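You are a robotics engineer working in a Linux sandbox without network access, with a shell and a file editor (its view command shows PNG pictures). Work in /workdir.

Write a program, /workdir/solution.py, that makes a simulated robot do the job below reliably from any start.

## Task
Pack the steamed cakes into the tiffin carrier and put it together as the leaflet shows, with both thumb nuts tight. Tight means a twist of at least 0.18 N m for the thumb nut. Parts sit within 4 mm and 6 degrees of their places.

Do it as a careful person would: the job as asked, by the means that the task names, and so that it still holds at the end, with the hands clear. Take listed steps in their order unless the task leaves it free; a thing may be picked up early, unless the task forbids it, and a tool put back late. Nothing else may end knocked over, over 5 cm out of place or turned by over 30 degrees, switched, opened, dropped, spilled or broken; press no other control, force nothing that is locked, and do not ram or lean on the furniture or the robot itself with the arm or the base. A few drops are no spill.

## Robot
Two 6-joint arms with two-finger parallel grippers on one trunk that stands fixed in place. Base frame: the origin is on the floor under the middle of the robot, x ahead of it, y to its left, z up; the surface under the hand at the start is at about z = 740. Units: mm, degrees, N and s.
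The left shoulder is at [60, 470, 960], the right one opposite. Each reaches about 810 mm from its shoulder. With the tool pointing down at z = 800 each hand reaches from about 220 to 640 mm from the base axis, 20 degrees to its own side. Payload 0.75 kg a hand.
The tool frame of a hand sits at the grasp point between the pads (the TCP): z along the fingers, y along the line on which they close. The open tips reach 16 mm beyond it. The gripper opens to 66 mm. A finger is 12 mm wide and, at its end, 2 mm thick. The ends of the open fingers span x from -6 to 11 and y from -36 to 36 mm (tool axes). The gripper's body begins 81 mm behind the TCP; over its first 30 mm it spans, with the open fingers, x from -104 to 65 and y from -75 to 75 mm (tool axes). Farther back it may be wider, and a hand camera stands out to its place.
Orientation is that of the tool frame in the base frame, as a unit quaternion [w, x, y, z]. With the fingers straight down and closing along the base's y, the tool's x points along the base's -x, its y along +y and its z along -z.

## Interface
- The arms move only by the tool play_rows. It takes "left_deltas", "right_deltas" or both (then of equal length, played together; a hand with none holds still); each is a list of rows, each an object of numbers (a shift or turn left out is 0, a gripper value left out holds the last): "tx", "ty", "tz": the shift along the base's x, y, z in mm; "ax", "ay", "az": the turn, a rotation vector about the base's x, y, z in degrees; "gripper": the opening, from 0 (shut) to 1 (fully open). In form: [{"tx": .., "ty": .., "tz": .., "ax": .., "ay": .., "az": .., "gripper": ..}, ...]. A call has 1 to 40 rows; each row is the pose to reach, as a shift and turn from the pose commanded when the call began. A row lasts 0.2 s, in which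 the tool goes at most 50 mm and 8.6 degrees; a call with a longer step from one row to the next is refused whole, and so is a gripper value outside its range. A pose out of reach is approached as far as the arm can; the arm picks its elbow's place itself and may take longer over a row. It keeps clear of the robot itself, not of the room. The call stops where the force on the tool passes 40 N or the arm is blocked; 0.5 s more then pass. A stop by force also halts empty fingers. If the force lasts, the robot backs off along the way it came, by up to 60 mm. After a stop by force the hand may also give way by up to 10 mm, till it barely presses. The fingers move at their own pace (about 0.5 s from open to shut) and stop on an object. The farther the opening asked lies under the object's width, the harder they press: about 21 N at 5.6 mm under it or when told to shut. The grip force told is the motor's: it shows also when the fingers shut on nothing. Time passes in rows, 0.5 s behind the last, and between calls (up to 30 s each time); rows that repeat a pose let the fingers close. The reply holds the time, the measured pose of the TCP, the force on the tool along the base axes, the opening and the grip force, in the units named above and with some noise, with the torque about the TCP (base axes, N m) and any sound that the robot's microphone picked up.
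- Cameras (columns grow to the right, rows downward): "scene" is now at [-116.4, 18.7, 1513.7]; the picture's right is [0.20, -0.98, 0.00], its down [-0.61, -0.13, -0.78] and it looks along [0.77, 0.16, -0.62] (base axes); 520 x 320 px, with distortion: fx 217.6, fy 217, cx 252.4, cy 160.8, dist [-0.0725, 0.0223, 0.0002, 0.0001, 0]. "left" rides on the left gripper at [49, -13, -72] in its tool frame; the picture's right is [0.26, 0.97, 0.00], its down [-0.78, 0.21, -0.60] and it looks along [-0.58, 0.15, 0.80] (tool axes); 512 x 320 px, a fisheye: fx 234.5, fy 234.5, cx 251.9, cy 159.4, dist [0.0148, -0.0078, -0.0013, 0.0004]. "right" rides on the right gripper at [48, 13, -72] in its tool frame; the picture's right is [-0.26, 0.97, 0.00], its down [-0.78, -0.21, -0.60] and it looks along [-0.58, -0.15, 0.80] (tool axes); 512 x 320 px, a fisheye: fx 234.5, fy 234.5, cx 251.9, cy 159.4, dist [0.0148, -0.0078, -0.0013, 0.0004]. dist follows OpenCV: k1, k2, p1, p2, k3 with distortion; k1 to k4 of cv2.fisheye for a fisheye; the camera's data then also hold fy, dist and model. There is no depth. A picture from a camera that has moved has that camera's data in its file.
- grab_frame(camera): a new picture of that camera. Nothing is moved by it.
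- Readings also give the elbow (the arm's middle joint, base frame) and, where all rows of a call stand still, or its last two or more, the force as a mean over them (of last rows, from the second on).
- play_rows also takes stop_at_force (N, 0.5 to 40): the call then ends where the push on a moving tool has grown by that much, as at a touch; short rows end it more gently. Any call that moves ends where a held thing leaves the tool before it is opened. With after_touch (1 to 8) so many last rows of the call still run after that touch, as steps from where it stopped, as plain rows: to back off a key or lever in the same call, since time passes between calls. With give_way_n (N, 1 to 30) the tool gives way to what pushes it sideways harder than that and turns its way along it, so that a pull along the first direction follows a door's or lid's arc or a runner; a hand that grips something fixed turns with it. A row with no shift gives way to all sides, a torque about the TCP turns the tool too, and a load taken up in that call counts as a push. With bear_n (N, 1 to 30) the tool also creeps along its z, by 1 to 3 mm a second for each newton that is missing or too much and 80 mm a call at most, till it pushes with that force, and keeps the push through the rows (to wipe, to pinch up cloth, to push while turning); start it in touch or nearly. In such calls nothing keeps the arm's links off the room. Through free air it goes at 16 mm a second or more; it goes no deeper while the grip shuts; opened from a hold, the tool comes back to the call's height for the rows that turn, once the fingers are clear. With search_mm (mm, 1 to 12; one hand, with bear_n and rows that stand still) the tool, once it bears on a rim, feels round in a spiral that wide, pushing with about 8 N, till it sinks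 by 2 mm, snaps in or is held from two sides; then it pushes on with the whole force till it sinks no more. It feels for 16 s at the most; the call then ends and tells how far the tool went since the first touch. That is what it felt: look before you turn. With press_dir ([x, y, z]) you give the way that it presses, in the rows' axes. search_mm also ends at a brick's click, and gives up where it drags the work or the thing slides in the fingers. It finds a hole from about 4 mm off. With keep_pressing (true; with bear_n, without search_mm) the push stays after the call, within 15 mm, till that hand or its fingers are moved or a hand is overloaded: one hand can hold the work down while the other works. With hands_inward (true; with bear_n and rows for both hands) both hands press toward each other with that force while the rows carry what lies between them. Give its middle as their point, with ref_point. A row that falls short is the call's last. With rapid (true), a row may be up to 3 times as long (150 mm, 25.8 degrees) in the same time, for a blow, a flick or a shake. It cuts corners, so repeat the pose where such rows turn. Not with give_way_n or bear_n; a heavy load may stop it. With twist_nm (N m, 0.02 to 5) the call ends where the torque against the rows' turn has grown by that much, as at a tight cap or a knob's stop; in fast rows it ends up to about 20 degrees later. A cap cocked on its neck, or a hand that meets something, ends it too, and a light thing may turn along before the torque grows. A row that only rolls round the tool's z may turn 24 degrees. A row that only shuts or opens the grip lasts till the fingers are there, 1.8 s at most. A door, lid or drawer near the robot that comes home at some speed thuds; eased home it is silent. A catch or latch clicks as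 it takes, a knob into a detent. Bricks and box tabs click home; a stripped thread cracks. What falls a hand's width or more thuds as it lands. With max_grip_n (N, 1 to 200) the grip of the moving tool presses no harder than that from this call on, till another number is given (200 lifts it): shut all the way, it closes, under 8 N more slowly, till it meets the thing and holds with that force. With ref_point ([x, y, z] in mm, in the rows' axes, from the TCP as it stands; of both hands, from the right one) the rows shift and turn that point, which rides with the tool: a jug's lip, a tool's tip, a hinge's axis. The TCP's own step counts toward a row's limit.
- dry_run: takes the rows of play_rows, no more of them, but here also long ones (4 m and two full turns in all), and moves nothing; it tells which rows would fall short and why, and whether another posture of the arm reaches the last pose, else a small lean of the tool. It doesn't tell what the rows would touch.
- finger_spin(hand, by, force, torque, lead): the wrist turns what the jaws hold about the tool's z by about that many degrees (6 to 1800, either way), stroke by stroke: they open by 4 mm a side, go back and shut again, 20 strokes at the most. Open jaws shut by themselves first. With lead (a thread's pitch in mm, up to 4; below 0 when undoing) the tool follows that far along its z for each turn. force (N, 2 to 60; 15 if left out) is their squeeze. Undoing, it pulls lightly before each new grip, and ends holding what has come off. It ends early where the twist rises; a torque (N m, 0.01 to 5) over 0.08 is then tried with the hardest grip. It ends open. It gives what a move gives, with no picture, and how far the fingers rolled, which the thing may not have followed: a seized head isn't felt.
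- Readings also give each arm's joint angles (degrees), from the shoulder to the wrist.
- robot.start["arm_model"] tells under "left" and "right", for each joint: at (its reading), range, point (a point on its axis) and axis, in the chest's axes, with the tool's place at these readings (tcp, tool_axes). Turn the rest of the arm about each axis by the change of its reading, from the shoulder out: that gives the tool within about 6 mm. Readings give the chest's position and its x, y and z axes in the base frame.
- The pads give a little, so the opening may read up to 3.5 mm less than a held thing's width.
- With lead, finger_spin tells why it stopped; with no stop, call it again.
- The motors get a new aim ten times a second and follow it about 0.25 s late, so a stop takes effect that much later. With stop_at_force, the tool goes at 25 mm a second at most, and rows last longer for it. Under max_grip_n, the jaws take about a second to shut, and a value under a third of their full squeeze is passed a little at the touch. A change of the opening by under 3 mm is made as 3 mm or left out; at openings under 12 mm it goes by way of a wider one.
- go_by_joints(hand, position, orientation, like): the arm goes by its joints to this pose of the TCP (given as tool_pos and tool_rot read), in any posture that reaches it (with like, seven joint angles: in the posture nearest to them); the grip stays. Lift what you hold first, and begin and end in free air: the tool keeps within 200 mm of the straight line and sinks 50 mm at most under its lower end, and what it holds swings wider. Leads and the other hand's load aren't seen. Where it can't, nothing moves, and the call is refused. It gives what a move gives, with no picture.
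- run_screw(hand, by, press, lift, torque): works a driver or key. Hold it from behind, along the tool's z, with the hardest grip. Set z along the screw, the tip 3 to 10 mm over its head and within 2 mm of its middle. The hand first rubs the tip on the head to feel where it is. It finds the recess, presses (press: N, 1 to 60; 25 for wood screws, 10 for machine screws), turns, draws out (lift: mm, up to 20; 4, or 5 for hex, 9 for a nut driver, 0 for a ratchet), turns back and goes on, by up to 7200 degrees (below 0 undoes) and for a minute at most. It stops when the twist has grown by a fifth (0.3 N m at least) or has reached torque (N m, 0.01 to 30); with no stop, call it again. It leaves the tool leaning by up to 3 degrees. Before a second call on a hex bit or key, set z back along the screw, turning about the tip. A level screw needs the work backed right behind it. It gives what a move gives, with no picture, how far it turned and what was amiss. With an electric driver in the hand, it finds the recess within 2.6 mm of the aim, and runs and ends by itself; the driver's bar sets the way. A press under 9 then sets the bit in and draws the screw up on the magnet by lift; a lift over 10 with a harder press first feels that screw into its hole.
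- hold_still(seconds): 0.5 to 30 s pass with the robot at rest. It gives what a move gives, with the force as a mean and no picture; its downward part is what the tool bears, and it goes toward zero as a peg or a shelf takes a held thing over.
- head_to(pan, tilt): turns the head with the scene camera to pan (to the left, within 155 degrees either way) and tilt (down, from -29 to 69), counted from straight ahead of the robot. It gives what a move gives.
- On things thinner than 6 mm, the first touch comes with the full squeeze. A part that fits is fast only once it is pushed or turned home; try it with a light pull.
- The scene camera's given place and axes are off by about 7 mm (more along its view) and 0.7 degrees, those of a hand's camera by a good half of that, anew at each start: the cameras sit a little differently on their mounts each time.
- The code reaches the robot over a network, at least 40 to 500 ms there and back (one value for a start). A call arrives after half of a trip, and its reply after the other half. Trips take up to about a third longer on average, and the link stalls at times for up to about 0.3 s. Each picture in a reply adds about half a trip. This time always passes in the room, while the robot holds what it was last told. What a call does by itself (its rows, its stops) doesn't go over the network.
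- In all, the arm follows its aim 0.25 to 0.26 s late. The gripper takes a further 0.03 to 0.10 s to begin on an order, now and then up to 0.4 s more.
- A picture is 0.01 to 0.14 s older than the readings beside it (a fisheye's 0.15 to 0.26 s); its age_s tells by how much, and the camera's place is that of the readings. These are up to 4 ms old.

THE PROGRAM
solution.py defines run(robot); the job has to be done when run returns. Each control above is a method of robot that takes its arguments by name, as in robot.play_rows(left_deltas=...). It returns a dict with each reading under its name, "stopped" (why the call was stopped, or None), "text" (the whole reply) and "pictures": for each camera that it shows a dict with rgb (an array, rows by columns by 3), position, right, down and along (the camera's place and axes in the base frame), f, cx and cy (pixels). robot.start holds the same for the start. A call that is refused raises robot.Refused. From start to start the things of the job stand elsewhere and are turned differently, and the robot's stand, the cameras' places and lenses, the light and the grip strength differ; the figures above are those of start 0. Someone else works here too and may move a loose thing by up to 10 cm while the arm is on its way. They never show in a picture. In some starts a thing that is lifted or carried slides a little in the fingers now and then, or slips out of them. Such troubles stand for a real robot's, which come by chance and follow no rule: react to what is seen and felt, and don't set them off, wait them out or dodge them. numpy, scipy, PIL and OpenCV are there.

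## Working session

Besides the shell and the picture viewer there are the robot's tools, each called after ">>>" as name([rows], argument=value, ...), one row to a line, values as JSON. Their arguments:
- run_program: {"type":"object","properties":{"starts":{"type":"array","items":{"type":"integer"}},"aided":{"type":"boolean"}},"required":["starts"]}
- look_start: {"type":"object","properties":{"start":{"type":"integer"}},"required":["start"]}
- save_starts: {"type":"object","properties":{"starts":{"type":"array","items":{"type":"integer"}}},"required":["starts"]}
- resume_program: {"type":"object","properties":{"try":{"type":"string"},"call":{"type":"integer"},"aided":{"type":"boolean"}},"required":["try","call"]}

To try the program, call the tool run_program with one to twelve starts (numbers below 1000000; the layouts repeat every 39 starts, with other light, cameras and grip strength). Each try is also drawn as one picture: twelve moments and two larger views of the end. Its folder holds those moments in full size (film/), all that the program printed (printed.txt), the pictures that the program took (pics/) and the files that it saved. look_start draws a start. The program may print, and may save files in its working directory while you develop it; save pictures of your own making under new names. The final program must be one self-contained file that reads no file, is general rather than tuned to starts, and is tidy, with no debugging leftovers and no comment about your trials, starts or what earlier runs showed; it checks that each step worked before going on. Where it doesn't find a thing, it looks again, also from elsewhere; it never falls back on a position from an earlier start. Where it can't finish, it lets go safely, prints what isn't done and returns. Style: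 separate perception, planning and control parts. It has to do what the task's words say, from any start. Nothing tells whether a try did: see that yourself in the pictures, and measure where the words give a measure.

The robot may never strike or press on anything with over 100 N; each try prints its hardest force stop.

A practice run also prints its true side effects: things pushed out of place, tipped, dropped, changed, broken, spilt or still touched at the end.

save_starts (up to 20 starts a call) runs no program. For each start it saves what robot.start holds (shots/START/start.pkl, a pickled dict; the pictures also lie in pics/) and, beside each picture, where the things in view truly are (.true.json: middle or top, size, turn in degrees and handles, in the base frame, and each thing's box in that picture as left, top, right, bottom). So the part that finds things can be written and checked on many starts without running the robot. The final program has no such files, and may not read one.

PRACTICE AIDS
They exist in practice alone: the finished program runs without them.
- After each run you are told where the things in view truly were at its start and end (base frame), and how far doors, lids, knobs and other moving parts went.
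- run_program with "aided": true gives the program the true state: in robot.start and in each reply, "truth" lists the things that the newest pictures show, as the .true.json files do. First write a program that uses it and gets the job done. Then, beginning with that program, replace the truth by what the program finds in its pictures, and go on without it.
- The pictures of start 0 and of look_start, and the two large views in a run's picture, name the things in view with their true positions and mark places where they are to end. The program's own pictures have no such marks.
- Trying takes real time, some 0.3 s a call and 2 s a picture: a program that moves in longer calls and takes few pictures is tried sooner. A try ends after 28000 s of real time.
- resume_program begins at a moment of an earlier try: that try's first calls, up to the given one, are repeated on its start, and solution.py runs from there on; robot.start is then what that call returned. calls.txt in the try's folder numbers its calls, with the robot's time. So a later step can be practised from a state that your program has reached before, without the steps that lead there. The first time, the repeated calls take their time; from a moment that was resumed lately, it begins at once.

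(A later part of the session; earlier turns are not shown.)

```bash
cd /workdir; cat src/g_plan.py
```

```text
# ======================================================================================
# Planning: grasps, free space, ways, and where to put things down
# ======================================================================================

DOWN = np.diag([-1.0, 1.0, -1.0])
BACK_OFF = pose((0, 0, -45))        # from a grasp to where the hand takes its last look
LIFT = 30.0
NUT_GRASP_HEIGHT = 22.5
STROKE = 90.0                       # the open fingers would meet the handle in a longer one
MOST_LEAN = 56.0
SWERVES = np.array([(0, 0, 0), (-70, 0, 0), (-140, 0, 0), (-70, 0, 70), (-210, 0, 0), (-100, 100, 0), (-100, -100, 0)])

Grip = namedtuple("Grip", "opening release least most force")
GRIPS = {"pan": Grip(30, 20, 1, 9, 200), "cover": Grip(46, 34, 15, 24, 200), "handle": Grip(42, 30, 11, 20, 200),
         "leg": Grip(20, 16, 0.6, 6, 200), "nut": Grip(46, 33, 21, 28, 200), "cake": Grip(60, 48, 29, 44, 4)}
Seat = namedtuple("Seat", "parent local")
Transfer = namedtuple("Transfer", "cost arm grasp opening goal seat")


def tool_turn(yaw, lean=0.0):
    """The tool pointing down with its camera side at yaw + 180; a lean swings its body to that side."""
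    return about(2, yaw) @ about(1, -np.asarray(lean)) @ DOWN


def spun(count):
    """That many poses, turned evenly about z."""
    return pose(rotation=about(2, np.arange(count) * 360 / count))


def grasp_table(hold):
    """Tool poses in a thing's own frame, and what each costs when the thing is to be fitted with it.

    Parts with lugs are best held so that the camera sees the holes.
    """
    def at(height, yaw, lean, depth=8, side=3):
        return pose(height * UP, tool_turn(yaw, lean)) @ pose((-side, 0, -depth))

    def on_wall(side, angle, lean):
        grasp = pose(PAN_WALL * heading(side * angle) + 42 * UP, tool_turn(side * (angle + 90), lean))
        cost = ((angle - 38) / 20) ** 2 + ((lean + 33) / 11) ** 2 + 16 * (side < 0)
        return grasp, cost if angle < 80 and -50 < lean < 0 else np.inf

    if hold == "pan":
        table = [on_wall(side, angle, lean)
                 for side in SIDES for angle in (38, 55, 72, 90, 115, 142) for lean in (-54, -42, -30, -15, 0, 25)]
    elif hold == "cover":
        table = [(at(15.5, yaw, lean), ((yaw - 90) / 35) ** 2 + ((lean + 15) / 25) ** 2)
                 for yaw in range(0, 180, 15) for lean in (-36, -24, -12, 0, 15, 30)]
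    elif hold == "leg":
        table = [(shifted(at(16, yaw, s * lean, 11, 3.4), (36.5, 0, 0)), np.inf)
                 for yaw in (90, 270) for s in SIDES for lean in (38, 46, 54)]
    elif hold == "handle":
        table = [(at(51, 0, lean), ((lean + 30) / 15) ** 2) for lean in (-42, -32, -22, -10, 0, 15, 30)]
    elif hold == "nut":
        table = [(at(9.5, 0, lean, 12, 2 * (lean != 0)), np.inf if lean else 0) for lean in range(-135, 136, 9)]
    else:
        table = [(at(23, 0, lean), ((lean + 8) / 30) ** 2 if abs(lean) < 45 else np.inf)
                 for lean in range(-132, 133, 11)]
    return tuple(np.array(column) for column in zip(*table))


GRASPS = {hold: grasp_table(hold) for hold in GRIPS}


def steady_pose(thing):
    """The thing's pose; for a round one, without the turn about its own axis that no picture shows."""
    standing = about(1, 180 * (thing.pose[2, 2] < -0.8))
    return pose(thing.place, swing(standing[:, 2], thing.pose[:3, 2]) @ standing) if thing.small else thing.pose


def entry_height(thing, seat):
    """How far over its seat a thing meets the tips of the rods, or a cake the rim of its pan."""
    if thing.family == "cake":
        return PAN_HEIGHT - PLATE
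    return ROD_TOP - seat.local[2, 3] - (PAN_HEIGHT - PLATE) * (thing.family == "pan")


def hover_height(thing, seat):
    """How far over its seat a thing is clear of the carrier."""
    return entry_height(thing, seat) + (PAN_HEIGHT + 10 if thing.family == "pan" else 18)


@functools.lru_cache(maxsize=None)
def hand_points(name, gap):
    """Points on a hand in its tool frame, and how much room each needs besides."""
    fingers = gripper_solids(gap)
    near, far = skin_of(fingers, 4), skin_of(fingers, 9)
    side = -13 if name == "left" else 13
    body = skin_of([box((-25, 25), (-75, 75), (-111, -81), "robot"), box((-104, -25), (-25, 25), (-150, -100), "robot"),
                    box((25, 65), (side - 20, side + 20), (-111, -60), "robot")], 11)
    points = np.vstack([near[near[:, 2] > -14], far[far[:, 2] <= -14]])
    return np.vstack([points, body]), np.r_[np.zeros(len(points)), np.full(len(body), 4.0)]


@functools.lru_cache(maxsize=None)
def coarse_skin(kind):
    return skin_of(SOLIDS[kind], 7)


class Space:
    """The free space over the table, leaving out one thing and what rides on it."""

    ENOUGH, LIMB = 24.0, 42.0
    TRUNK = 200.0, 828.0    # how far ahead and up the robot's own stand keeps its arms off

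    def __init__(self, scene, ignored=None):
        self.to_board = inverse(scene.board.pose)
        others = [thing for thing in scene.things[2:] if not thing.rides_on(ignored)]
        self.points = np.vstack([apply(thing.pose, SKINS[thing.kind]) for thing in others] + [np.zeros((1, 3))])
        self.tree = cKDTree(self.points, balanced_tree=False, compact_nodes=False)

    def distance(self, points, within, floor=True):
        """From each point to the nearest thing, the leaflet behind the board, the robot's stand, or the floor."""
        x, y, z = np.moveaxis(apply(self.to_board, points), -1, 0)
        result = np.minimum(self.tree.query(points, distance_upper_bound=within)[0], within)
        result = np.minimum(result, np.maximum.reduce([195 - y, np.abs(x) - 340, z - 260]))
        result = np.minimum(result, (points[..., ::2] - self.TRUNK).max(-1))
        beside = np.maximum(np.abs(x) - BOARD_HALF[0], np.abs(y) - BOARD_HALF[1])
        return np.minimum(result, 1.6 * (z + np.clip(beside - 3, 0, BOARD_Z - TABLE_Z))) if floor else result

    def room(self, arm, poses, gap, load=None):
        """The least clearance of the arm, and of the thing it holds, at each of these tool poses."""
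        points, needs = hand_points(arm.name, round(gap))
        if load is not None:
            extra = apply(load.local, coarse_skin(load.kind))
            points, needs = np.vstack([points, extra]), np.r_[needs, np.zeros(len(extra))]
        _, elbow, wrist, tcp = arm.chain.links(arm.chain.joints(poses))
        limb = np.concatenate([np.linspace(elbow, wrist, 9), np.linspace(wrist, (wrist + 1.5 * tcp) / 2.5, 6)[:4]])
        return np.minimum((self.distance(apply(poses, points), self.ENOUGH + 4) - needs).min(-1),
                          self.distance(limb, self.ENOUGH + self.LIMB).min(0) - self.LIMB).clip(None, self.ENOUGH)


def crowding(room):
    """What it costs to work with so little clearance."""
    return 36 / room - 36 / Space.ENOUGH if room > 2 else 60 - 10 * room if room > -3 else np.inf


def strain(arm, poses):
    """What each tool pose costs for being near the ends of the joints' ranges; inf beyond them."""
    joints = arm.joints_for(poses)
    slack = arm.chain.slack(joints)
    lean = 180 - tilt_of(poses)
    cost = 3 * (np.maximum(1 - slack / 20, 0) ** 2).sum(-1) + (joints[..., 3] / 70) ** 2
    cost = cost + (lean / 40) ** 4 + np.maximum(lean - 46, 0) / 2
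    return np.where((slack.min(-1) < 0) | (lean > MOST_LEAN), np.inf, cost)


def approach_strain(arm, poses):
    return np.maximum.reduce([strain(arm, p) for p in (poses, poses @ BACK_OFF, raised(poses, LIFT))])


def column_strain(arm, poses, height):
    return np.maximum(strain(arm, poses), strain(arm, raised(poses, height)))


def onward_costs(arm, thing, spots, seat):
    """What it would cost at least to fit the thing from each of these poses, if nothing stood in the way."""
    (grasps, costs), spins = GRASPS[thing.family], spun(12 if thing.small else 2)
    if seat is not None:
        seated = seat.parent.pose @ seat.local @ spins @ grasps[:, None]
        costs = costs + column_strain(arm, seated, hover_height(thing, seat)).min(1)
    usable = np.isfinite(costs)
    takes = spots[:, None, None] @ (spins[:, None] @ grasps[usable])
    return (approach_strain(arm, takes) + costs[usable]).min((1, 2), initial=np.inf)


def travel(arm, poses):
    """A small cost for the time that it takes to get to each pose."""
    return np.abs((arm.joints_for(poses) - arm.linkage.joints) * [2, 2, 2, 1, 1, 1]).max(-1) / 200


def cheapest(bounds, extra, patience=150):
    """The least sum of a bound and its extra cost, and its index; extras are worked out only as needed."""
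    best = np.inf, None
    for count, flat in enumerate(np.argsort(bounds, axis=None)[:10 * patience]):
        index = np.unravel_index(flat, bounds.shape)
        if bounds[index] >= best[0] or count > patience and best[1] is not None:
            break
        cost = bounds[index] + extra(*index)
        if cost < best[0]:
            best = cost, index
    return best


def easing(length):
    """The shares of a move done after each row, for one that would take so many rows at full speed."""
    rows = np.arange(int(length) + (3 if length > 1 else 1))
    speeds = np.minimum(np.minimum(rows, rows[::-1]) + 0.6, 1.3) if len(rows) > 4 else np.ones(len(rows))
    return np.cumsum(speeds) / speeds.sum()


def glide(a, b, pace=1.0):
    """The poses of a straight move, one a row."""
    step = step_between(a, b)
    return np.array([moved(a, share * step) for share in easing(max(norm(step[:3]) / 36, norm(step[3:]) / 6.5) / pace)])


def step_sizes(poses):
    """The shift and the turn from each pose to the next."""
    cosine = ((poses[1:, :3, :3] * poses[:-1, :3, :3]).sum((1, 2)) - 1) / 2
    return norm(np.diff(poses[:, :3, 3], axis=0), axis=1), np.degrees(np.arccos(np.clip(cosine, -1, 1)))


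def detour(chain, ends, height, swerve):
    """Joint angles along a way between two poses: up to a height, over and down, swerving most at its middle."""
    def leg(end):
        rise = max(height - end[2, 3], 0)
        shares = np.linspace(0, 1, int(np.ceil((rise + norm(swerve)) / 15)) + 1)[:, None]
        poses = shifted(end, shares * rise * UP + 0.4 * shares ** 3 * swerve)
        return np.unwrap(chain.joints(poses), period=360, axis=0)

    up, down = map(leg, ends)
    middle = (up[-1] + down[-1]) / 2
    bump = wrap(chain.joints(shifted(chain.tool(middle), 0.6 * swerve)) - middle) if norm(swerve) else np.zeros(6)
    count = int(((np.abs(up[-1] - down[-1]) + 3 * np.abs(bump)) / [2, 2, 3, 5, 5, 8]).max()) + 2
    over = np.linspace(up[-1], down[-1], count) + np.outer(np.sin(np.linspace(0, np.pi, count)), bump)
    joints = np.vstack([up[:-1], over, down[-2::-1]])
    return joints.clip(np.minimum(chain.LOW, joints[[0, -1]].min(0)), np.maximum(chain.HIGH, joints[[0, -1]].max(0)))


def clear_way(scene, arm, target, gap):
    """The poses, one a row, of the lowest way to the target that keeps clear of everything; None if there is none."""
    space, chain, ends = Space(scene, arm.held), arm.chain, np.array([arm.pose, target])
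    heights = np.arange(np.clip(ends[:, 2, 3].min(), 1000 if scene.missing else 0, 1100), 1110, 30)
    best = -np.inf, None, None
    for swerve, height in itertools.product(SWERVES, heights):
        joints = detour(chain, ends, height, swerve)
        poses = chain.tool(joints)
        room, (shifts, turns) = space.room(arm, poses, gap, arm.held), step_sizes(poses)
        gone = np.r_[0, np.cumsum(shifts + turns)]
        wanted = np.minimum(np.minimum(room[0] + 0.08 * gone, room[-1] + 0.08 * (gone[-1] - gone)), 22) - 3
        spare = (room - wanted).min()
        if spare > best[0] + 0.5:
            speeds = np.clip(1.5 * np.minimum(room[1:], room[:-1]), 12, 36)
            best = spare, joints, np.r_[0, np.cumsum(np.maximum(shifts / speeds, turns / 6.5) + 1e-6)]
        if spare >= 0 or best[0] > -5 and height == heights[-1]:
            break
    spare, joints, rows = best
    if spare < -12:
        return None
    return chain.tool(np.column_stack([np.interp(rows[-1] * easing(rows[-1]), rows, angles) for angles in joints.T]))


class Mover:
    """Weighs the ways in which one arm can take one thing, where it is or from another pose, and set it down."""

    def __init__(self, space, arm, thing, rng, origin=None):
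        self.hold = thing.hold if origin is None else thing.family
        self.space, self.arm, self.thing, self.grip = space, arm, thing, GRIPS[self.hold]
        self.spins = spun(24 if thing.small else 2)
        self.holding = arm.held is thing and origin is None
        self.opening = self.grip.release + 4 if thing.place[2] > BOARD_Z + 10 and origin is None else self.grip.opening
        if self.holding:
            self.grasps = self.takes = inverse(thing.local)[None]
            self.fit_costs = self.take_costs = np.zeros(1)
            if 180 - tilt_of(self.grasps[0]) > {"nut": 4, "cake": 52, "leg": 0}.get(self.hold, 180):
                self.fit_costs = np.full(1, np.inf)
        else:
            self.grasps, self.fit_costs = GRASPS[self.hold]
            self.take_costs, self.takes = self.weigh_takes(steady_pose(thing) if origin is None else origin, rng)

    def weigh_takes(self, origin, rng):
        """For each grasp the cost of taking the thing, and the grasp as it is best turned.

        The handle and a pan may also be taken askew, since they swing into line as the fingers shut.
        A pan has to swing up, so the fingers point into it.
        """
        slants = {"handle": [0, -10, 10, -20, 20], "pan": [0, 12, 24]}.get(self.hold, [0])
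        outward = np.where((self.grasps[:, :2, 1] * self.grasps[:, :2, 3]).sum(1) < 0, -1, 1)
        slanted = pose(rotation=about(0, np.outer(outward, slants)))
        takes = (self.spins[:, None] @ self.grasps[:, None, None] @ slanted[:, None]).reshape(len(slanted), -1, 4, 4)
        poses = origin @ takes
        slanting = (poses[..., 2, 1] / {"pan": 0.05, "handle": 0.13}.get(self.hold, 0.3)) ** 2
        bounds = approach_strain(self.arm, poses) + travel(self.arm, poses) + slanting
        bounds += rng.uniform(0, self.thing.failures, bounds.shape)

        def extra(at):
            passed = np.array([at, at @ pose((0, 0, -22)), at @ BACK_OFF, raised(at, LIFT)])
            return crowding(self.space.room(self.arm, passed, self.opening).min())

        costs, indices = zip(*(cheapest(own, lambda k: extra(options[k]), 8) for own, options in zip(bounds, poses)))
        return np.array(costs), np.array([options[index or 0] for options, index in zip(takes, indices)])

    def column_crowding(self, at, height):
        heights = np.linspace(0, height ** 0.5, 3 + int(height / 40)) ** 2
        return crowding(self.space.room(self.arm, raised(at, heights), self.grip.release).min())

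    def seat_goals(self, seat):
        """The poses in which the thing sits right, and the tool's for each grasp and each of those."""
        goals = seat.parent.pose @ seat.local @ spun(36 if self.thing.small else 2)
        return goals, goals @ self.grasps[:, None]

    def fit(self, seat):
        """The best transfer straight to the seat."""
        goals, poses = self.seat_goals(seat)
        height = hover_height(self.thing, seat)
        bounds = (self.take_costs + self.fit_costs)[:, None] + column_strain(self.arm, poses, height)
        bounds += travel(self.arm, poses) * self.holding
        cost, index = cheapest(bounds, lambda g, k: self.column_crowding(poses[g, k], height), 300)
        return Transfer(cost, self.arm, self.takes[index[0]], self.opening, goals[index[1]], seat) if index else None

    def resting_poses(self):
        """Poses on a flat floor to let the thing go in, with their costs: a tipped thing may be left to rock or lie."""
        tips = {0: 0.0}
        if self.thing.small and (tilt_of(self.thing.pose) > 38 or self.holding):
            lying = 80 if self.thing.family == "cake" else 90
            tips.update({s * tip: cost for s in SIDES for tip, cost in ((9, 1.5), (18, 5), (lying, 30))})
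            tips[180] = 70
        poses = pose(rotation=about(1, np.array(list(tips))))
        points = apply(poses, SKINS[self.thing.kind])
        return shifted(poses, -points.mean(1) * [1, 1, 0] - points.min(1) * UP), np.array(list(tips.values()))

    def park(self, spots, spot_costs):
        """The best transfer to one of these upright poses on the board, and that pose's index."""
        rests, rest_costs = self.resting_poses()
        usable = np.flatnonzero(np.isfinite(self.take_costs))
        goals = (spots[:, None, None] @ (self.spins[::2 if self.thing.small else 1, None] @ rests)).reshape(-1, 4, 4)
        costs = (spot_costs[:, None, None] + np.zeros((len(goals) // len(spots) // len(rests), 1)) + rest_costs).ravel()
        poses = goals @ self.grasps[usable, None]
        bounds = self.take_costs[usable, None] + costs + column_strain(self.arm, poses, 2 * LIFT)
        bounds += travel(self.arm, poses) * self.holding
        cost, index = cheapest(bounds, lambda g, k: self.column_crowding(poses[g, k], 2 * LIFT))
        if index is None:
            return None, None
        transfer = Transfer(cost, self.arm, self.takes[usable[index[0]]], self.opening, goals[index[1]], None)
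        return transfer, index[1] * len(spots) // len(goals)


def free_spots(scene, space, thing, keep_out):
    """Upright poses on the board in which the thing would stand free, and a cost for near neighbours."""
    grid = np.array(list(itertools.product(np.arange(-410, 411, 10.0), np.arange(-150, 151, 10.0), [0])))
    places = apply(scene.board.pose, grid)
    taken = cKDTree(np.vstack([space.points[::3, :2], keep_out]))
    body = {"pan": 64, "cover": 64, "handle": 11, "cake": 22, "nut": 13}[thing.family]
    places = places[(taken.query(places[:, :2])[0] > body + 7) & (scene.inset(places) > min(body + 12, 50))]
    spots = pose(places[:, None], about(2, np.arange(0, 180, 180 if thing.small else 15))).reshape(-1, 4, 4)
    room = taken.query(spots[:, :2, 3])[0] - body
    if not thing.small:
        ends = apply(spots, [(s * x, 0, 0) for s in SIDES for x in (26, 52, 78)])
        room = np.minimum(room, taken.query(ends[..., :2])[0].min(1) - 14)
        room = np.where(scene.inset(ends).min(1) > (5 if thing.family == "handle" else -30), room, 0)
    return spots[room > 7], 60 / room[room > 7]


def spot_marks(spots):
    """Points that lie the farther apart the more the upright poses differ."""
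    return np.c_[spots[:, :2, 3], 25 * heading(2 * yaw_of(spots))]


class Planner:
    """Decides on the next transfer, on where the frame is to stand, and on where to look from."""

    def __init__(self, scene):
        self.scene, self.arms, self.fitter = scene, scene.rig.arms, scene.rig.left
        self.rng = np.random.default_rng(0)

    def transfer(self, thing, seat=None, keep_out=np.zeros((0, 2))):
        """The next transfer that gets a thing to its seat, by way of a spot on the board if need be.

        Without a seat, it gets the thing away from the keep_out points.
        """
        space = Space(self.scene, thing)
        holder = next((arm for arm in self.arms if arm.held is thing), None)
        movers = [Mover(space, arm, thing, self.rng) for arm in self.arms if holder in (None, arm)]
        direct = movers[0].fit(seat) if seat and movers[0].arm is self.fitter else None
        if direct and holder and thing.askew:
            direct = direct._replace(cost=direct.cost + 100)
        if direct and direct.cost < (30 if holder else 14):
            return direct
        movers = [mover for mover in movers if np.isfinite(mover.take_costs).any()]
        spots, costs = free_spots(self.scene, space, thing, keep_out)
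        costs = costs + norm(spots[:, :3, 3] - thing.place, axis=1) / 250 + 3
        for rest in thing.rests:
            costs += 8 * (norm(spot_marks(spots) - spot_marks(rest[None]), axis=1) < 25)
        for count in (30, 150) if len(spots) else ():
            options = [self.stopover(mover, spots[near], costs[near], seat)
                       for mover in movers for near in [self.shortlist(spots, costs, mover.arm, count)]]
            if any(options):
                return min(filter(None, options + [direct]), key=lambda option: option.cost)
        return direct

    def shortlist(self, spots, costs, arm, count):
        """The indices of some good spots, well apart, in reach of this arm and of the one that fits things."""
        for user in (arm, self.fitter):
            reach = norm(spots[:, :2, 3] - user.chain.shoulder[:2], axis=1)
            costs = costs + (np.maximum(reach - 540, 0) / 50) ** 2 + (np.maximum(330 - reach, 0) / 50) ** 2
        marks, chosen = spot_marks(spots), []
        while len(chosen) < count and np.isfinite(costs).any():
            chosen.append(costs.argmin())
            costs = np.where(norm(marks - marks[chosen[-1]], axis=1) < 22, np.inf, costs)
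        return chosen

    def stopover(self, mover, spots, costs, seat):
        """The best transfer to one of the spots, counting what it costs to go on from there."""
        detoured = 25 + np.abs(norm(spots[:, :2, 3] - self.fitter.chain.shoulder[:2], axis=1) - 450) / 10
        onward, checked = np.minimum(onward_costs(self.fitter, mover.thing, spots, seat), detoured), set()
        while True:
            option, k = mover.park(spots, costs + onward)
            if option is None or k in checked or len(checked) == 12:
                return option
            checked.add(k)
            fitter = Mover(mover.space, self.fitter, mover.thing, self.rng, spots[k])
            cost = getattr(fitter.fit(seat), "cost", np.inf) if seat else min(fitter.take_costs + fitter.fit_costs)
            onward[k] = np.clip(cost - 5, onward[k], detoured[k])

    def site(self, fixed):
        """Where the frame should stand for the fitting arm to turn both nuts.

        Gives that pose, the things in the way there (none of the fixed ones), and the ground it passes over.
        """
        frame, shoulder = self.scene.frame, self.fitter.chain.shoulder
        steps = np.array(list(itertools.product(range(-195, 61, 15), range(-60, 391, 15), (0, -15, 15, -30, 30))))
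        sites = pose(frame.place + steps * [1, 1, 0], about(2, yaw_of(frame.pose) + steps[:, 2]))
        reach = norm(apply(sites, [(s * SPAN, 0, 0) for s in SIDES])[..., :2] - shoulder[:2], axis=2)
        corners = apply(sites, list(itertools.product((-94, 94), (-67, 67), [0])))
        bounds = (np.maximum(reach.max(1) - 525, 0) / 10) ** 2 + (np.maximum(380 - reach.min(1), 0) / 20) ** 2
        bounds += (np.minimum(self.scene.inset(corners).min(1), 0) / 8) ** 2
        bounds += (np.minimum(sites[:, 1, 3] - 250, 0) / 40) ** 2
        bounds += 2 * steps.any(1) + norm(steps[:, :2], axis=1) / 120 + (steps[:, 2] / 15) ** 2
        loose = [thing for thing in self.scene.things[2:] if not thing.rides_on(frame)]
        trees = [cKDTree(apply(thing.pose, coarse_skin(thing.kind))[:, :2]) for thing in loose]
        sole = np.array(list(itertools.product(np.linspace(-94, 94, 17), np.linspace(-67, 67, 13), [0])))

        def passage(k):
            ground = apply(glide(frame.pose, sites[k]), sole).reshape(-1, 3)
            fresh = ground[(np.abs(apply(inverse(frame.pose), ground)[:, :2]) > [97, 70]).any(1), :2]
            return ground[:, :2], [tree.query(fresh, distance_upper_bound=40)[0].min(initial=40) for tree in trees]

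        def extra(k):
            return sum((np.inf if thing in fixed else 3 if thing.small else 5) if gap < 12 else 15 / gap - 15 / 40
                       for thing, gap in zip(loose, passage(k)[1]))

        _, index = cheapest(bounds, extra, 600)
        ground, gaps = passage(index)
        return sites[index], [thing for thing, gap in zip(loose, gaps) if gap < 12], ground

    def haul_grasp(self, pan, site):
        """The grasp of the pan on the frame with which the frame is best slid to the site, or None."""
        arm, space = self.fitter, Space(self.scene, pan)
        mover = Mover(space, arm, pan, self.rng)
        beside = Space(self.scene, self.scene.frame)
        poses = np.array([moved(self.scene.frame.pose, share * step_between(self.scene.frame.pose, site))
                          for share in np.linspace(0, 1, 6)]) @ pan.local @ mover.takes[:, None]
        bounds = mover.take_costs + column_strain(arm, poses, 40).max(1) + mover.fit_costs.clip(0, 3)
        _, index = cheapest(bounds, lambda g: crowding(beside.room(arm, poses[g], GRIPS["pan"].release).min())
                            + mover.column_crowding(pan.pose @ mover.takes[g], 60))
        return None if index is None else mover.takes[index]

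    def viewpoint(self, point, height, arms=None, whim=0.0):
        """An arm, and a pose at least that high from which its camera has the point in view."""
        space, best = Space(self.scene), (np.inf, None, None)
        turns = tool_turn(np.arange(0, 360, 20)[:, None, None], np.array([-25, -10, 5, 20])[:, None])
        sights = (turns @ about(1, np.array([-8, -22])))[..., 2]
        for arm in arms or self.arms:
            mounts = turns @ arm.told_mount[:3, 3]
            distance = (height + mounts[..., 2] - point[2]) / -sights[..., 2]
            poses = pose(point - distance[..., None] * sights - mounts, turns)
            bounds = strain(arm, poses) + 2 * travel(arm, poses) + distance / 60
            bounds += self.rng.uniform(0, whim, bounds.shape)
            cost, index = cheapest(bounds, lambda *k: 3 * crowding(space.room(arm, poses[k][None], arm.gap)[0]), 30)
            if cost < best[0]:
                best = cost, arm, poses[index]
        return best[1:]

    def stroke_middle(self, nut, seat, near=None):
        """The tool's pose halfway through a stroke on a nut, with the fingers abreast of the handle.

        Of the two, it is the one nearer to a given pose, or else the one that shows the carrier if the wrist allows.
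        """
        place = apply(seat.parent.pose, [*nut.local[:2, 3], seat.local[2, 3]])
        yaws = bearing(seat.parent.place - place) + np.array([0, 180])
        facing, averted = pose(place + NUT_GRASP_HEIGHT * UP, tool_turn(yaws))
        if near is not None:
            return facing if near[:3, 0] @ facing[:3, 0] > 0 else averted
        return facing if abs(self.fitter.joints_for(facing)[5]) + STROKE / 2 < Chain.HIGH[5] - 10 else averted

    def rest_pose(self, arm):
        return pose(arm.chain.shoulder + [270, 0, 70], tool_turn(0))
```

```bash
cd /workdir; cat src/i_skills.py | head -520
```

```text
class Hands:
    """The skills: looking for things, taking them, setting them down, and turning the nuts."""

    def __init__(self, rig, scene, planner):
        self.rig, self.scene, self.planner, self.belief = rig, scene, planner, rig.belief

    def go(self, arm, target, gap=None):
        """Takes a clear way to a pose, after the other arm has made room."""
        other = self.rig.other(arm)
        if abs(other.pose[1, 3] - target[1, 3]) < 330 or abs(other.pose[1, 3]) < 330 and other.pose[2, 3] < 970:
            self.rest(other)
        self.travel(arm, target, gap)

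    def travel(self, arm, target, gap=None):
        if arm.held is not None and self.scene.on_rods(arm.held):
            self.withdraw(arm, BOARD_Z + ROD_TOP + 12 - arm.held.place[2])
        way = clear_way(self.scene, arm, target, max(gap or 0, arm.gap))
        if way is None:
            raise Trouble(f"there is no clear way for the {arm.name} arm")
        arm.follow(way, gap)

    def rest(self, arm):
        if arm.miss(self.planner.rest_pose(arm)) > 40:
            self.travel(arm, self.planner.rest_pose(arm))

    def view(self, point, *focus, height=985, arms=None, whim=0.0):
        """Looks at a point from above; tells whether the things in focus showed."""
        arm, at = self.planner.viewpoint(point, height, arms, whim)
        if arm is None:
            return False
        self.go(arm, at)
        return self.scene.look(arm, *focus)

    def survey(self):
        """Looks the board over with both hands."""
        for arm, places in zip(self.rig.arms, ((-70, -310), (130, 340))):
            for x in places:
                self.view(apply(self.scene.board.pose, (x, 0, 0)), height=1000, arms=[arm])

    def search(self, thing):
        """Looks from more and more places until the thing is found, first where it last was."""
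        grid = itertools.product((-450, -300, -150, 0, 150, 300, 450), (-110, 100), [0])
        points, last = apply(self.scene.board.pose, list(grid)), thing.place
        if last.any():
            below = np.r_[last[:2], BOARD_Z]
            points = sorted(points, key=lambda point: norm(point - last))
            points = [last if last[2] < BOARD_Z + ROD_TOP else below, below, *points]
        for whim, arms in ((1, [arm for arm in self.rig.arms if arm.held is None]), (5, self.rig.arms)):
            for point in points:
                if not thing.found:
                    self.view(point, whim=whim, arms=arms)
        if not thing.found:
            raise Hopeless(f"a {thing.kind} is nowhere to be seen")

    def take(self, arm, thing, grasp, opening):
        """Grips a thing with the tool at that pose in its frame; tells False if it was not as planned for."""
        grip, planned = GRIPS[thing.hold], steady_pose(thing) @ grasp
        self.go(arm, planned @ BACK_OFF, opening)
        self.belief.loosen(thing, thing.spread(1.5, yaw=1) if thing.parent is None else thing.spread(0.3))
        if not self.scene.inspect(arm, thing):
            self.scene.forget(thing)
            raise Trouble(f"the {thing.kind} is not where it was")
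        target = steady_pose(thing) @ grasp
        change = step_between(planned, target)
        if norm(change[:3]) > 14 or norm(change[3:]) > 9:
            return False
        arm.follow(np.concatenate([glide(arm.pose, target @ pose((0, 0, -30)), 0.5),
                                   glide(target @ pose((0, 0, -30)), target, 0.4)]))
        arm.settle(target, 1.8)
        arm.grip(0, grip.force)
        if not grip.least < arm.gap < grip.most:
            arm.grip(opening)
            arm.move(arm.pose @ BACK_OFF, 0.5)
            raise Trouble(f"the fingers missed the {thing.kind}")
        self.take_over(arm, thing, grasp, target)
        return True

    def take_over(self, arm, thing, grasp, target):
        """Notes that the thing now rides in the hand, lined up with the fingers."""
        thing.askew = thing.small and (tilt_of(thing.pose) > 5 or abs(self.scene.inset(thing.place)) < 20)
        if thing.small:
            lined_up = thing.local @ inverse(thing.pose) @ target @ inverse(self.unspun(grasp))
            thing.local = pose(thing.local[:3, 3], lined_up)
        else:
            slant = np.degrees(np.arctan(grasp[2, 1] / grasp[2, 2]))
            thing.local = thing.local @ grasp @ pose(rotation=about(0, slant)) @ inverse(grasp)
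        self.belief.attach(thing, arm.hand)
        self.belief.loosen(thing, thing.spread(1.2, 1.2, 2, 2))
        arm.held = thing

    @staticmethod
    def unspun(grasp):
        """The same grasp of a round thing, in a frame whose y runs along the closing of the fingers."""
        return pose(rotation=about(2, 90 - bearing(grasp[:3, 1]))) @ grasp

    def pick(self, transfer, thing):
        arm = transfer.arm
        if self.take(arm, thing, transfer.grasp, transfer.opening):
            arm.move(raised(arm.pose, LIFT), 0.5)
            self.check_hold(arm)

    def check_hold(self, arm, *others):
        """Makes sure by feel and by eye that the thing is still in the fingers, and finds how it sits there."""
        thing = arm.held
        if arm.gap < GRIPS[thing.hold].least:
            raise Trouble(f"the {thing.kind} slipped out")
        self.belief.loosen(thing, thing.spread(0.2, 0.2, 0.3, 0.3))
        if others:
            self.scene.look(arm, *others, thing)
        else:
            self.scene.inspect(arm, thing)
        for other in others:
            if self.scene.belied(other):
                self.scene.forget(other)
                raise Trouble(f"the {other.kind} is not where it was")

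    def aim(self, arm, goal, height):
        """The tool pose that puts the held thing that high over a goal."""
        return raised(goal, height) @ inverse(arm.held.local)

    def release(self, arm, parent=None):
        thing, at, grip = arm.held, arm.pose, GRIPS[arm.held.hold]
        self.belief.attach(thing, parent)
        arm.held = None
        arm.grip(grip.release)
        arm.settle(at, 3.5, tries=1)

    def withdraw(self, arm, height):
        arm.move(raised(arm.pose, height), 0.5)

    def set_down(self, transfer, thing):
        """Parks the held thing on the board."""
        arm, goal, hooked = transfer.arm, transfer.goal, thing.hold == "leg"
        self.go(arm, self.aim(arm, goal, LIFT))
        self.check_hold(arm)
        if not np.isfinite(strain(arm, self.aim(arm, goal, 0))) or arm.miss(self.aim(arm, goal, LIFT)) > 25:
            return
        arm.move(self.aim(arm, goal, 5), 0.4)
        arm.move(self.aim(arm, goal, 0.5), 0.15, free=False)
        self.release(arm)
        lying = tilt_of(goal) > 45
        at = thing.pose if lying else flat_pose(*thing.place[:2], BOARD_Z, yaw_of(thing.pose))
        self.belief.put(thing, at, thing.spread(4, 2, 10) if lying else thing.spread(3, yaw=2))
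        if not lying:
            thing.rests.append(pose(thing.place) if thing.small else at)
        arm.move(arm.pose @ BACK_OFF if hooked else raised(arm.pose, 45), 0.5)
        if not self.scene.inspect(arm, thing):
            self.scene.forget(thing)

    def fit(self, transfer, thing):
        """Brings the held thing to its seat and lets go."""
        arm, seat = transfer.arm, transfer.seat
        local = inverse(seat.parent.pose) @ transfer.goal
        entry, hover = entry_height(thing, seat), hover_height(thing, seat)

        def aim(height):
            return self.aim(arm, seat.parent.pose @ local, height)

        def look_at(height):
            self.check_hold(arm, self.scene.frame)
            return arm.miss(aim(height)) < 20 and np.isfinite(strain(arm, aim(height)))

        self.go(arm, aim(hover))
        if not look_at(hover):
            return
        if thing.family == "cake":
            arm.move(aim(entry + 6), 0.5)
            if not look_at(entry + 6):
                return
            arm.move(aim(12), 0.4)
            look_at(12)
            arm.settle(aim(12), 1.5)
            arm.move(aim(1), 0.15, free=False)
        else:
            arm.follow(np.concatenate([glide(arm.pose, aim(hover - 5), 0.5),
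                                       glide(aim(hover - 5), aim(entry + 7), 0.4)]))
            self.thread(arm, aim, entry, look_at)
        self.release(arm, seat.parent)
        if thing.family == "nut":
            self.belief.put(thing, raised(local, entry - 6), thing.spread(0.2, 2), seat.parent)
        else:
            spread = thing.spread(2, 1.5, 4) if thing.small else thing.spread(1.2, 2.5, 2, 0.7)
            self.belief.put(thing, local, spread, seat.parent)
        self.withdraw(arm, 40)

    def thread(self, arm, aim, entry, look_at):
        """Lowers the held thing down the rods. It may catch on their tips and at the ends of their threads."""
        thing, height, catches, bias = arm.held, entry + 7, 0, np.zeros(3)
        holes = [(side * SPAN * (not thing.small), 0, 0) for side in SIDES]
        stages = [entry - 5.5] if thing.small else [entry - 8, max(entry - (ROD_TOP - THREAD_END) - 8, -1), -1]
        (allowed, circle), afresh = (3, 1.7) if thing.small else (4.5, 2.5), True
        while stages:
            goal = stages[0]
            if afresh:
                if not look_at(height):
                    raise Trouble(f"the {thing.kind} shifted in the fingers")
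                arm.settle(shifted(aim(height - 2), bias), 0.9)
            if height - goal < 26:
                arm.stir(shifted(aim(goal), bias), circle + 0.5 * (catches % 3))
            else:
                arm.move(aim(goal), 0.25, free=False)
            if not thing.small:     # a catch swings a large part in the fingers
                self.belief.loosen(thing, carry_matrix(thing.local[:3, 3])[:, 3:] * [0.7, 2, 0.5])
            look_at(goal)
            wanted = aim(goal) @ thing.local
            behind = (apply(thing.pose, holes) - apply(wanted, holes))[:, 2].max()
            afresh = behind > allowed
            catches += afresh
            if catches > (6 if thing.small else 4):
                thing.askew = True
                raise Trouble(f"the {thing.kind} does not go down the rods")
            if afresh:
                height = goal + behind + 7
                bias = np.clip(0.5 * (bias + wanted[:3, 3] - thing.place), -2.5, 2.5) * [1, 1, 0]
                self.withdraw(arm, aim(height)[2, 3] - arm.pose[2, 3])
            else:
                height, stages = goal, [stage for stage in stages if stage < goal]

    def haul(self, pan, site):
        """Slides the frame to a site by the pan that sits on it."""
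        arm, frame = self.rig.left, self.scene.frame
        grasp = self.planner.haul_grasp(pan, site)
        if grasp is None:
            raise Trouble("the frame is out of reach")
        local = pan.local
        if not self.take(arm, pan, grasp, GRIPS["pan"].opening):
            return
        try:
            for _ in range(6):
                step = step_between(frame.pose, site)
                length = max(norm(step[:3]) / 80, norm(step[3:]) / 20)
                if length < 0.1:
                    break
                self.slide(arm, local, moved(frame.pose, step / max(length, 1)))
            arm.move(self.aim(arm, frame.pose @ local, 0), 0.15, free=False)
        finally:
            self.release(arm, frame)
            self.belief.put(pan, local, pan.spread(1.2, 1, 1.5, 0.7), frame)
            self.withdraw(arm, 40)
        self.scene.look(arm, frame, pan)

    def slide(self, arm, local, goal):
        """One stretch of a haul, with the pan held just over its place on the frame."""
        frame = self.scene.frame
        way = raised(glide(frame.pose, goal, 0.3), 2.5) @ local @ inverse(arm.held.local)
        self.belief.attach(frame, arm.hand)
        try:
            arm.follow(way, free=False)
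        finally:
            self.belief.put(frame, flat_pose(*frame.place[:2], BOARD_Z, yaw_of(frame.pose)), frame.spread(3, yaw=3))
        self.check_hold(arm, frame)

    def recover(self):
        """After a trouble: notes what has left the fingers, and opens those again."""
        for arm in self.rig.arms:
            thing = arm.held
            if thing is not None:
                grip = GRIPS[thing.hold]
                arm.grip(0, grip.force)
                if arm.gap < grip.least:
                    arm.held = None
                    self.scene.forget(thing)
                    arm.grip(grip.release)

    def leave(self, arm):
        """Sets down whatever the hand still holds, and takes it out of the way."""
        for _ in range(3):
            with contextlib.suppress(*self.rig.troubles):
                self.recover()
                transfer = arm.held and self.planner.transfer(arm.held)
                if transfer:
                    self.set_down(transfer, arm.held)
                if arm.held is None:
                    self.rest(arm)
                    return


class Nutting:
    """Turning a thumb nut that sits on its rod. The hand stays in one place, so that the carrier does too."""

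    SNUG, TIGHT = 0.12, 0.18    # N m
    SQUEEZE = 28

    def __init__(self, hands, nut, seat):
        self.hands, self.scene, self.belief, self.arm = hands, hands.scene, hands.belief, hands.rig.left
        self.nut, self.seat, self.grip = nut, seat, GRIPS["nut"]

    def __enter__(self):
        self.hands.go(self.arm, raised(self.hands.planner.stroke_middle(self.nut, self.seat), 35), self.grip.opening)
        self.watch()
        if self.scene.belied(self.nut):
            self.scene.forget(self.nut)
            raise Trouble("the nut is not on its rod")
        self.arm.move(self.middle, 0.4)
        self.centre(1.0)
        self.arm.grip(self.grip.release)
        return self

    def __exit__(self, *trouble):
        self.arm.settle(self.middle, 5, tries=1)
        self.hands.withdraw(self.arm, 45)

    @property
    def middle(self):
        return self.hands.planner.stroke_middle(self.nut, self.seat, self.arm.pose)

    @property
    def height(self):
        return self.nut.local[2, 3] - self.seat.local[2, 3]

    def watch(self, turned=0.0):
        """Finds the carrier and the nut again; the carrier may have turned along by so much."""
        frame, nut = self.scene.frame, self.nut
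        self.belief.loosen(self.arm.hand, [0.5, 0.5, 0, 0, 0, 1])
        self.belief.loosen(frame, frame.spread(1.5, yaw=1))
        self.belief.loosen(frame, carry_matrix(frame.place - nut.place)[:, 5:] * turned / 5)
        self.belief.put(nut, raised(self.seat.local, np.clip(self.height, 0, 10)), nut.spread(0.7, 1.2), frame)
        self.scene.look(self.arm, frame, nut)
        if self.scene.belied(frame):
            raise Trouble("the carrier is not where it was")

    def centre(self, within, turned=0.0):
        self.watch(turned)
        if norm(step_between(self.arm.pose, self.middle)[:3] * [1, 1, 0.7]) > within:
            self.arm.settle(self.middle, 1.2)

    def stroke(self, angle, step, twist):
        """Turns back, grips the nut, turns it and lets go.

        Tells how far the hand turned, whether the twist stopped it, and whether it was pushed aside.
        """
        arm = self.arm
        arm.roll((arm.joints_for(self.middle)[5] - arm.aim[5]) * arm.chain.sign[5] - angle / 2)
        arm.grip(0, self.SQUEEZE)
        gripped, start = self.grip.least < arm.gap < self.grip.most, arm.pose
        stopped = arm.roll(angle, step, twist_nm=twist) if gripped else None
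        arm.grip(self.grip.release)
        if not gripped:
            raise Trouble("the fingers missed the nut")
        change = step_between(start, arm.pose)
        return norm(change[3:]), "torque" in (stopped or ""), norm(change[:2]) > 3.5

    def run_down(self):
        """Quick strokes until the nut bears on the handle; tells whether it did so from the start."""
        for count in range(1, 61):
            turned, stopped, aside = self.stroke(STROKE, 23, self.SNUG)
            stopped = stopped and turned < STROKE - 12
            if stopped or aside or count % 5 == 0:
                self.centre(3)
                if self.height < (4.5 if stopped else 2 if aside else -np.inf):
                    return count == 1
        raise Trouble("the nut does not run down")

    def tighten(self):
        """Slow strokes until the twist has stopped two; where the fingers slip before that, less is asked."""
        margin = 0.12
        for _ in range(5):
            stops = 0
            for _ in range(7):
                turned, stopped, _ = self.stroke(50, 2.5, self.TIGHT + margin)
                self.centre(2.5, turned)
                stops += stopped
                if stops == 2:
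                    return
            if self.run_down():
                margin /= 1.6
        raise Trouble("the nut does not get tight")


# ======================================================================================
# The job
# ======================================================================================


def is_seated(thing, seat):
    """Whether a cake stands in its ring, a nut is on its rod, or both holes of a larger part are down on the rods."""
    local = inverse(seat.parent.pose @ seat.local) @ thing.pose
    if thing.small:
        return norm(local[:3, 3] * [1, 1, thing.family == "cake" or 0.25]) < 3.5 and tilt_of(local) < 5.5
    offsets = np.abs(apply(local, [(side * SPAN, 0, 0) for side in SIDES])) - (SPAN, 0, 0)
    return (np.abs(offsets) < (6, 6, 3.5)).all() and tilt_of(local) < 5.5


class Job:
    """The steps of the leaflet, each checked before the next."""

    TIME_LIMIT = 4000

    def __init__(self, robot):
        self.rig = Rig(robot)
        self.scene = Scene(self.rig)
        self.planner = Planner(self.scene)
        self.hands = Hands(self.rig, self.scene, self.planner)
        self.fitted = []

    def steps(self):
        """What is to be done, in words and as a function."""
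        frame, scene = self.scene.frame, self.scene
        yield "find the things", self.find_things
        for pan, cake in zip(PANS, CAKES):
            seat = Seat(frame, pose(LEVELS[pan] * UP))
            yield f"put the {pan} on the frame", functools.partial(self.install, pan, seat)
            tray = next(thing for thing in scene.stock if thing.kind == pan)
            if pan == PANS[0]:
                yield "bring the frame within reach", functools.partial(self.bring_near, tray)
            for side in SIDES:
                seat = Seat(tray, pose((side * SEAT, 0, PLATE)))
                yield f"put a {cake} in the {pan}", functools.partial(self.install, cake, seat)
        for kind in ("cover", "handle"):
            yield f"put the {kind} on", functools.partial(self.install, kind, Seat(frame, pose(LEVELS[kind] * UP)))
        seats = [Seat(frame, pose((side * SPAN, 0, LEVELS["nut"]))) for side in SIDES]
        for seat in seats:
            yield "screw a thumb nut on", functools.partial(self.install, "nut", seat)
        yield "tighten the thumb nuts", functools.partial(self.tighten, seats)

    def find_things(self):
        start = self.rig.robot.start
        picture = start["pictures"]["scene"]
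        for pan in (10, 30, -10, 0):
            if self.scene.find_board(picture):
                break
            self.rig.call("head_to", pan=pan, tilt=45)
            picture = self.rig.picture("scene")
        else:
            raise Trouble("the work board is nowhere to be seen")
        for arm in self.rig.arms:
            self.scene.find_mount(arm, start["pictures"][arm.name])
        for arm in self.rig.arms:
            self.scene.look(arm, picture=start["pictures"][arm.name])
        self.hands.survey()
        self.find_missing()
        frame = self.scene.frame
        if not self.hands.view(frame.place, frame, arms=[self.rig.left]):
            self.scene.forget(frame)

    def find_missing(self):
        for thing in self.scene.missing:
            self.hands.search(thing)

    def persist(self, attempt, tries):
        """Repeats an attempt until it tells that the step is done."""
        last = "too many tries"
        for _ in range(tries):
            if self.rig.time > self.TIME_LIMIT:
                raise Hopeless("time is up")
            try:
                self.find_missing()
                if attempt():
                    return
            except self.rig.troubles as trouble:
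                if str(trouble) != last:
                    print(f"Trying again: {trouble}.")
                last = str(trouble)
                self.hands.recover()
        raise Trouble(last)

    def advance(self, thing, seat=None, keep_out=np.zeros((0, 2))):
        """Picks the thing up, or puts it down if it is in hand."""
        try:
            transfer = self.planner.transfer(thing, seat, keep_out)
            if transfer is None:
                self.hands.view(thing.place, thing, whim=5)
                if thing.small and not thing.held:
                    self.scene.forget(thing)
                raise Trouble(f"no hand can move the {thing.kind}")
            if transfer.arm.held is None:
                self.hands.pick(transfer, thing)
            elif transfer.seat is None:
                self.hands.set_down(transfer, thing)
            else:
                self.hands.fit(transfer, thing)
        except Trouble:
            thing.failures += 1
            raise

    def install(self, kind, seat):
        """Gets a thing of that kind into a seat: the one in hand, or else the one nearest to the fitting arm."""
        def rank(thing):
            away = norm(thing.place - apply(seat.parent.pose, seat.local[:3, 3])) > 40
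            return thing.parent is None, away, norm(thing.place - self.rig.left.chain.shoulder)

        def attempt():
            spare = [thing for thing in self.scene.stock if thing.kind == kind and thing not in self.fitted]
            thing = min(spare, key=rank)
            if thing.parent is None and is_seated(thing, seat):
                self.rig.belief.attach(thing, seat.parent)
            elif thing.parent is not seat.parent:
                self.advance(thing, seat)
                return False
            elif kind != "nut":
                self.check_seat(thing, seat)
            if kind == "nut":
                with Nutting(self.hands, thing, seat) as nutting:
                    nutting.run_down()
            self.fitted.append(thing)
            return True

        self.persist(attempt, 30)

    def check_seat(self, thing, seat):
        frame, arm = self.scene.frame, self.rig.left
        self.scene.look(arm, frame, thing)
        if not self.scene.shows(thing):
            self.hands.view(thing.place, frame, thing, arms=[arm])
        shown = self.scene.shows(thing)
        if shown and is_seated(thing, seat):
            return
        if shown and not thing.small:
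            self.rig.belief.attach(thing, None)
        else:
            self.scene.forget(thing)
        raise Trouble(f"the {thing.kind} does not sit right")

    def tighten(self, seats):
        """Tightens the nuts by turns, since each changes the load on the other."""
        def attempt(nut, seat):
            with Nutting(self.hands, nut, seat) as nutting:
                nutting.tighten()
```

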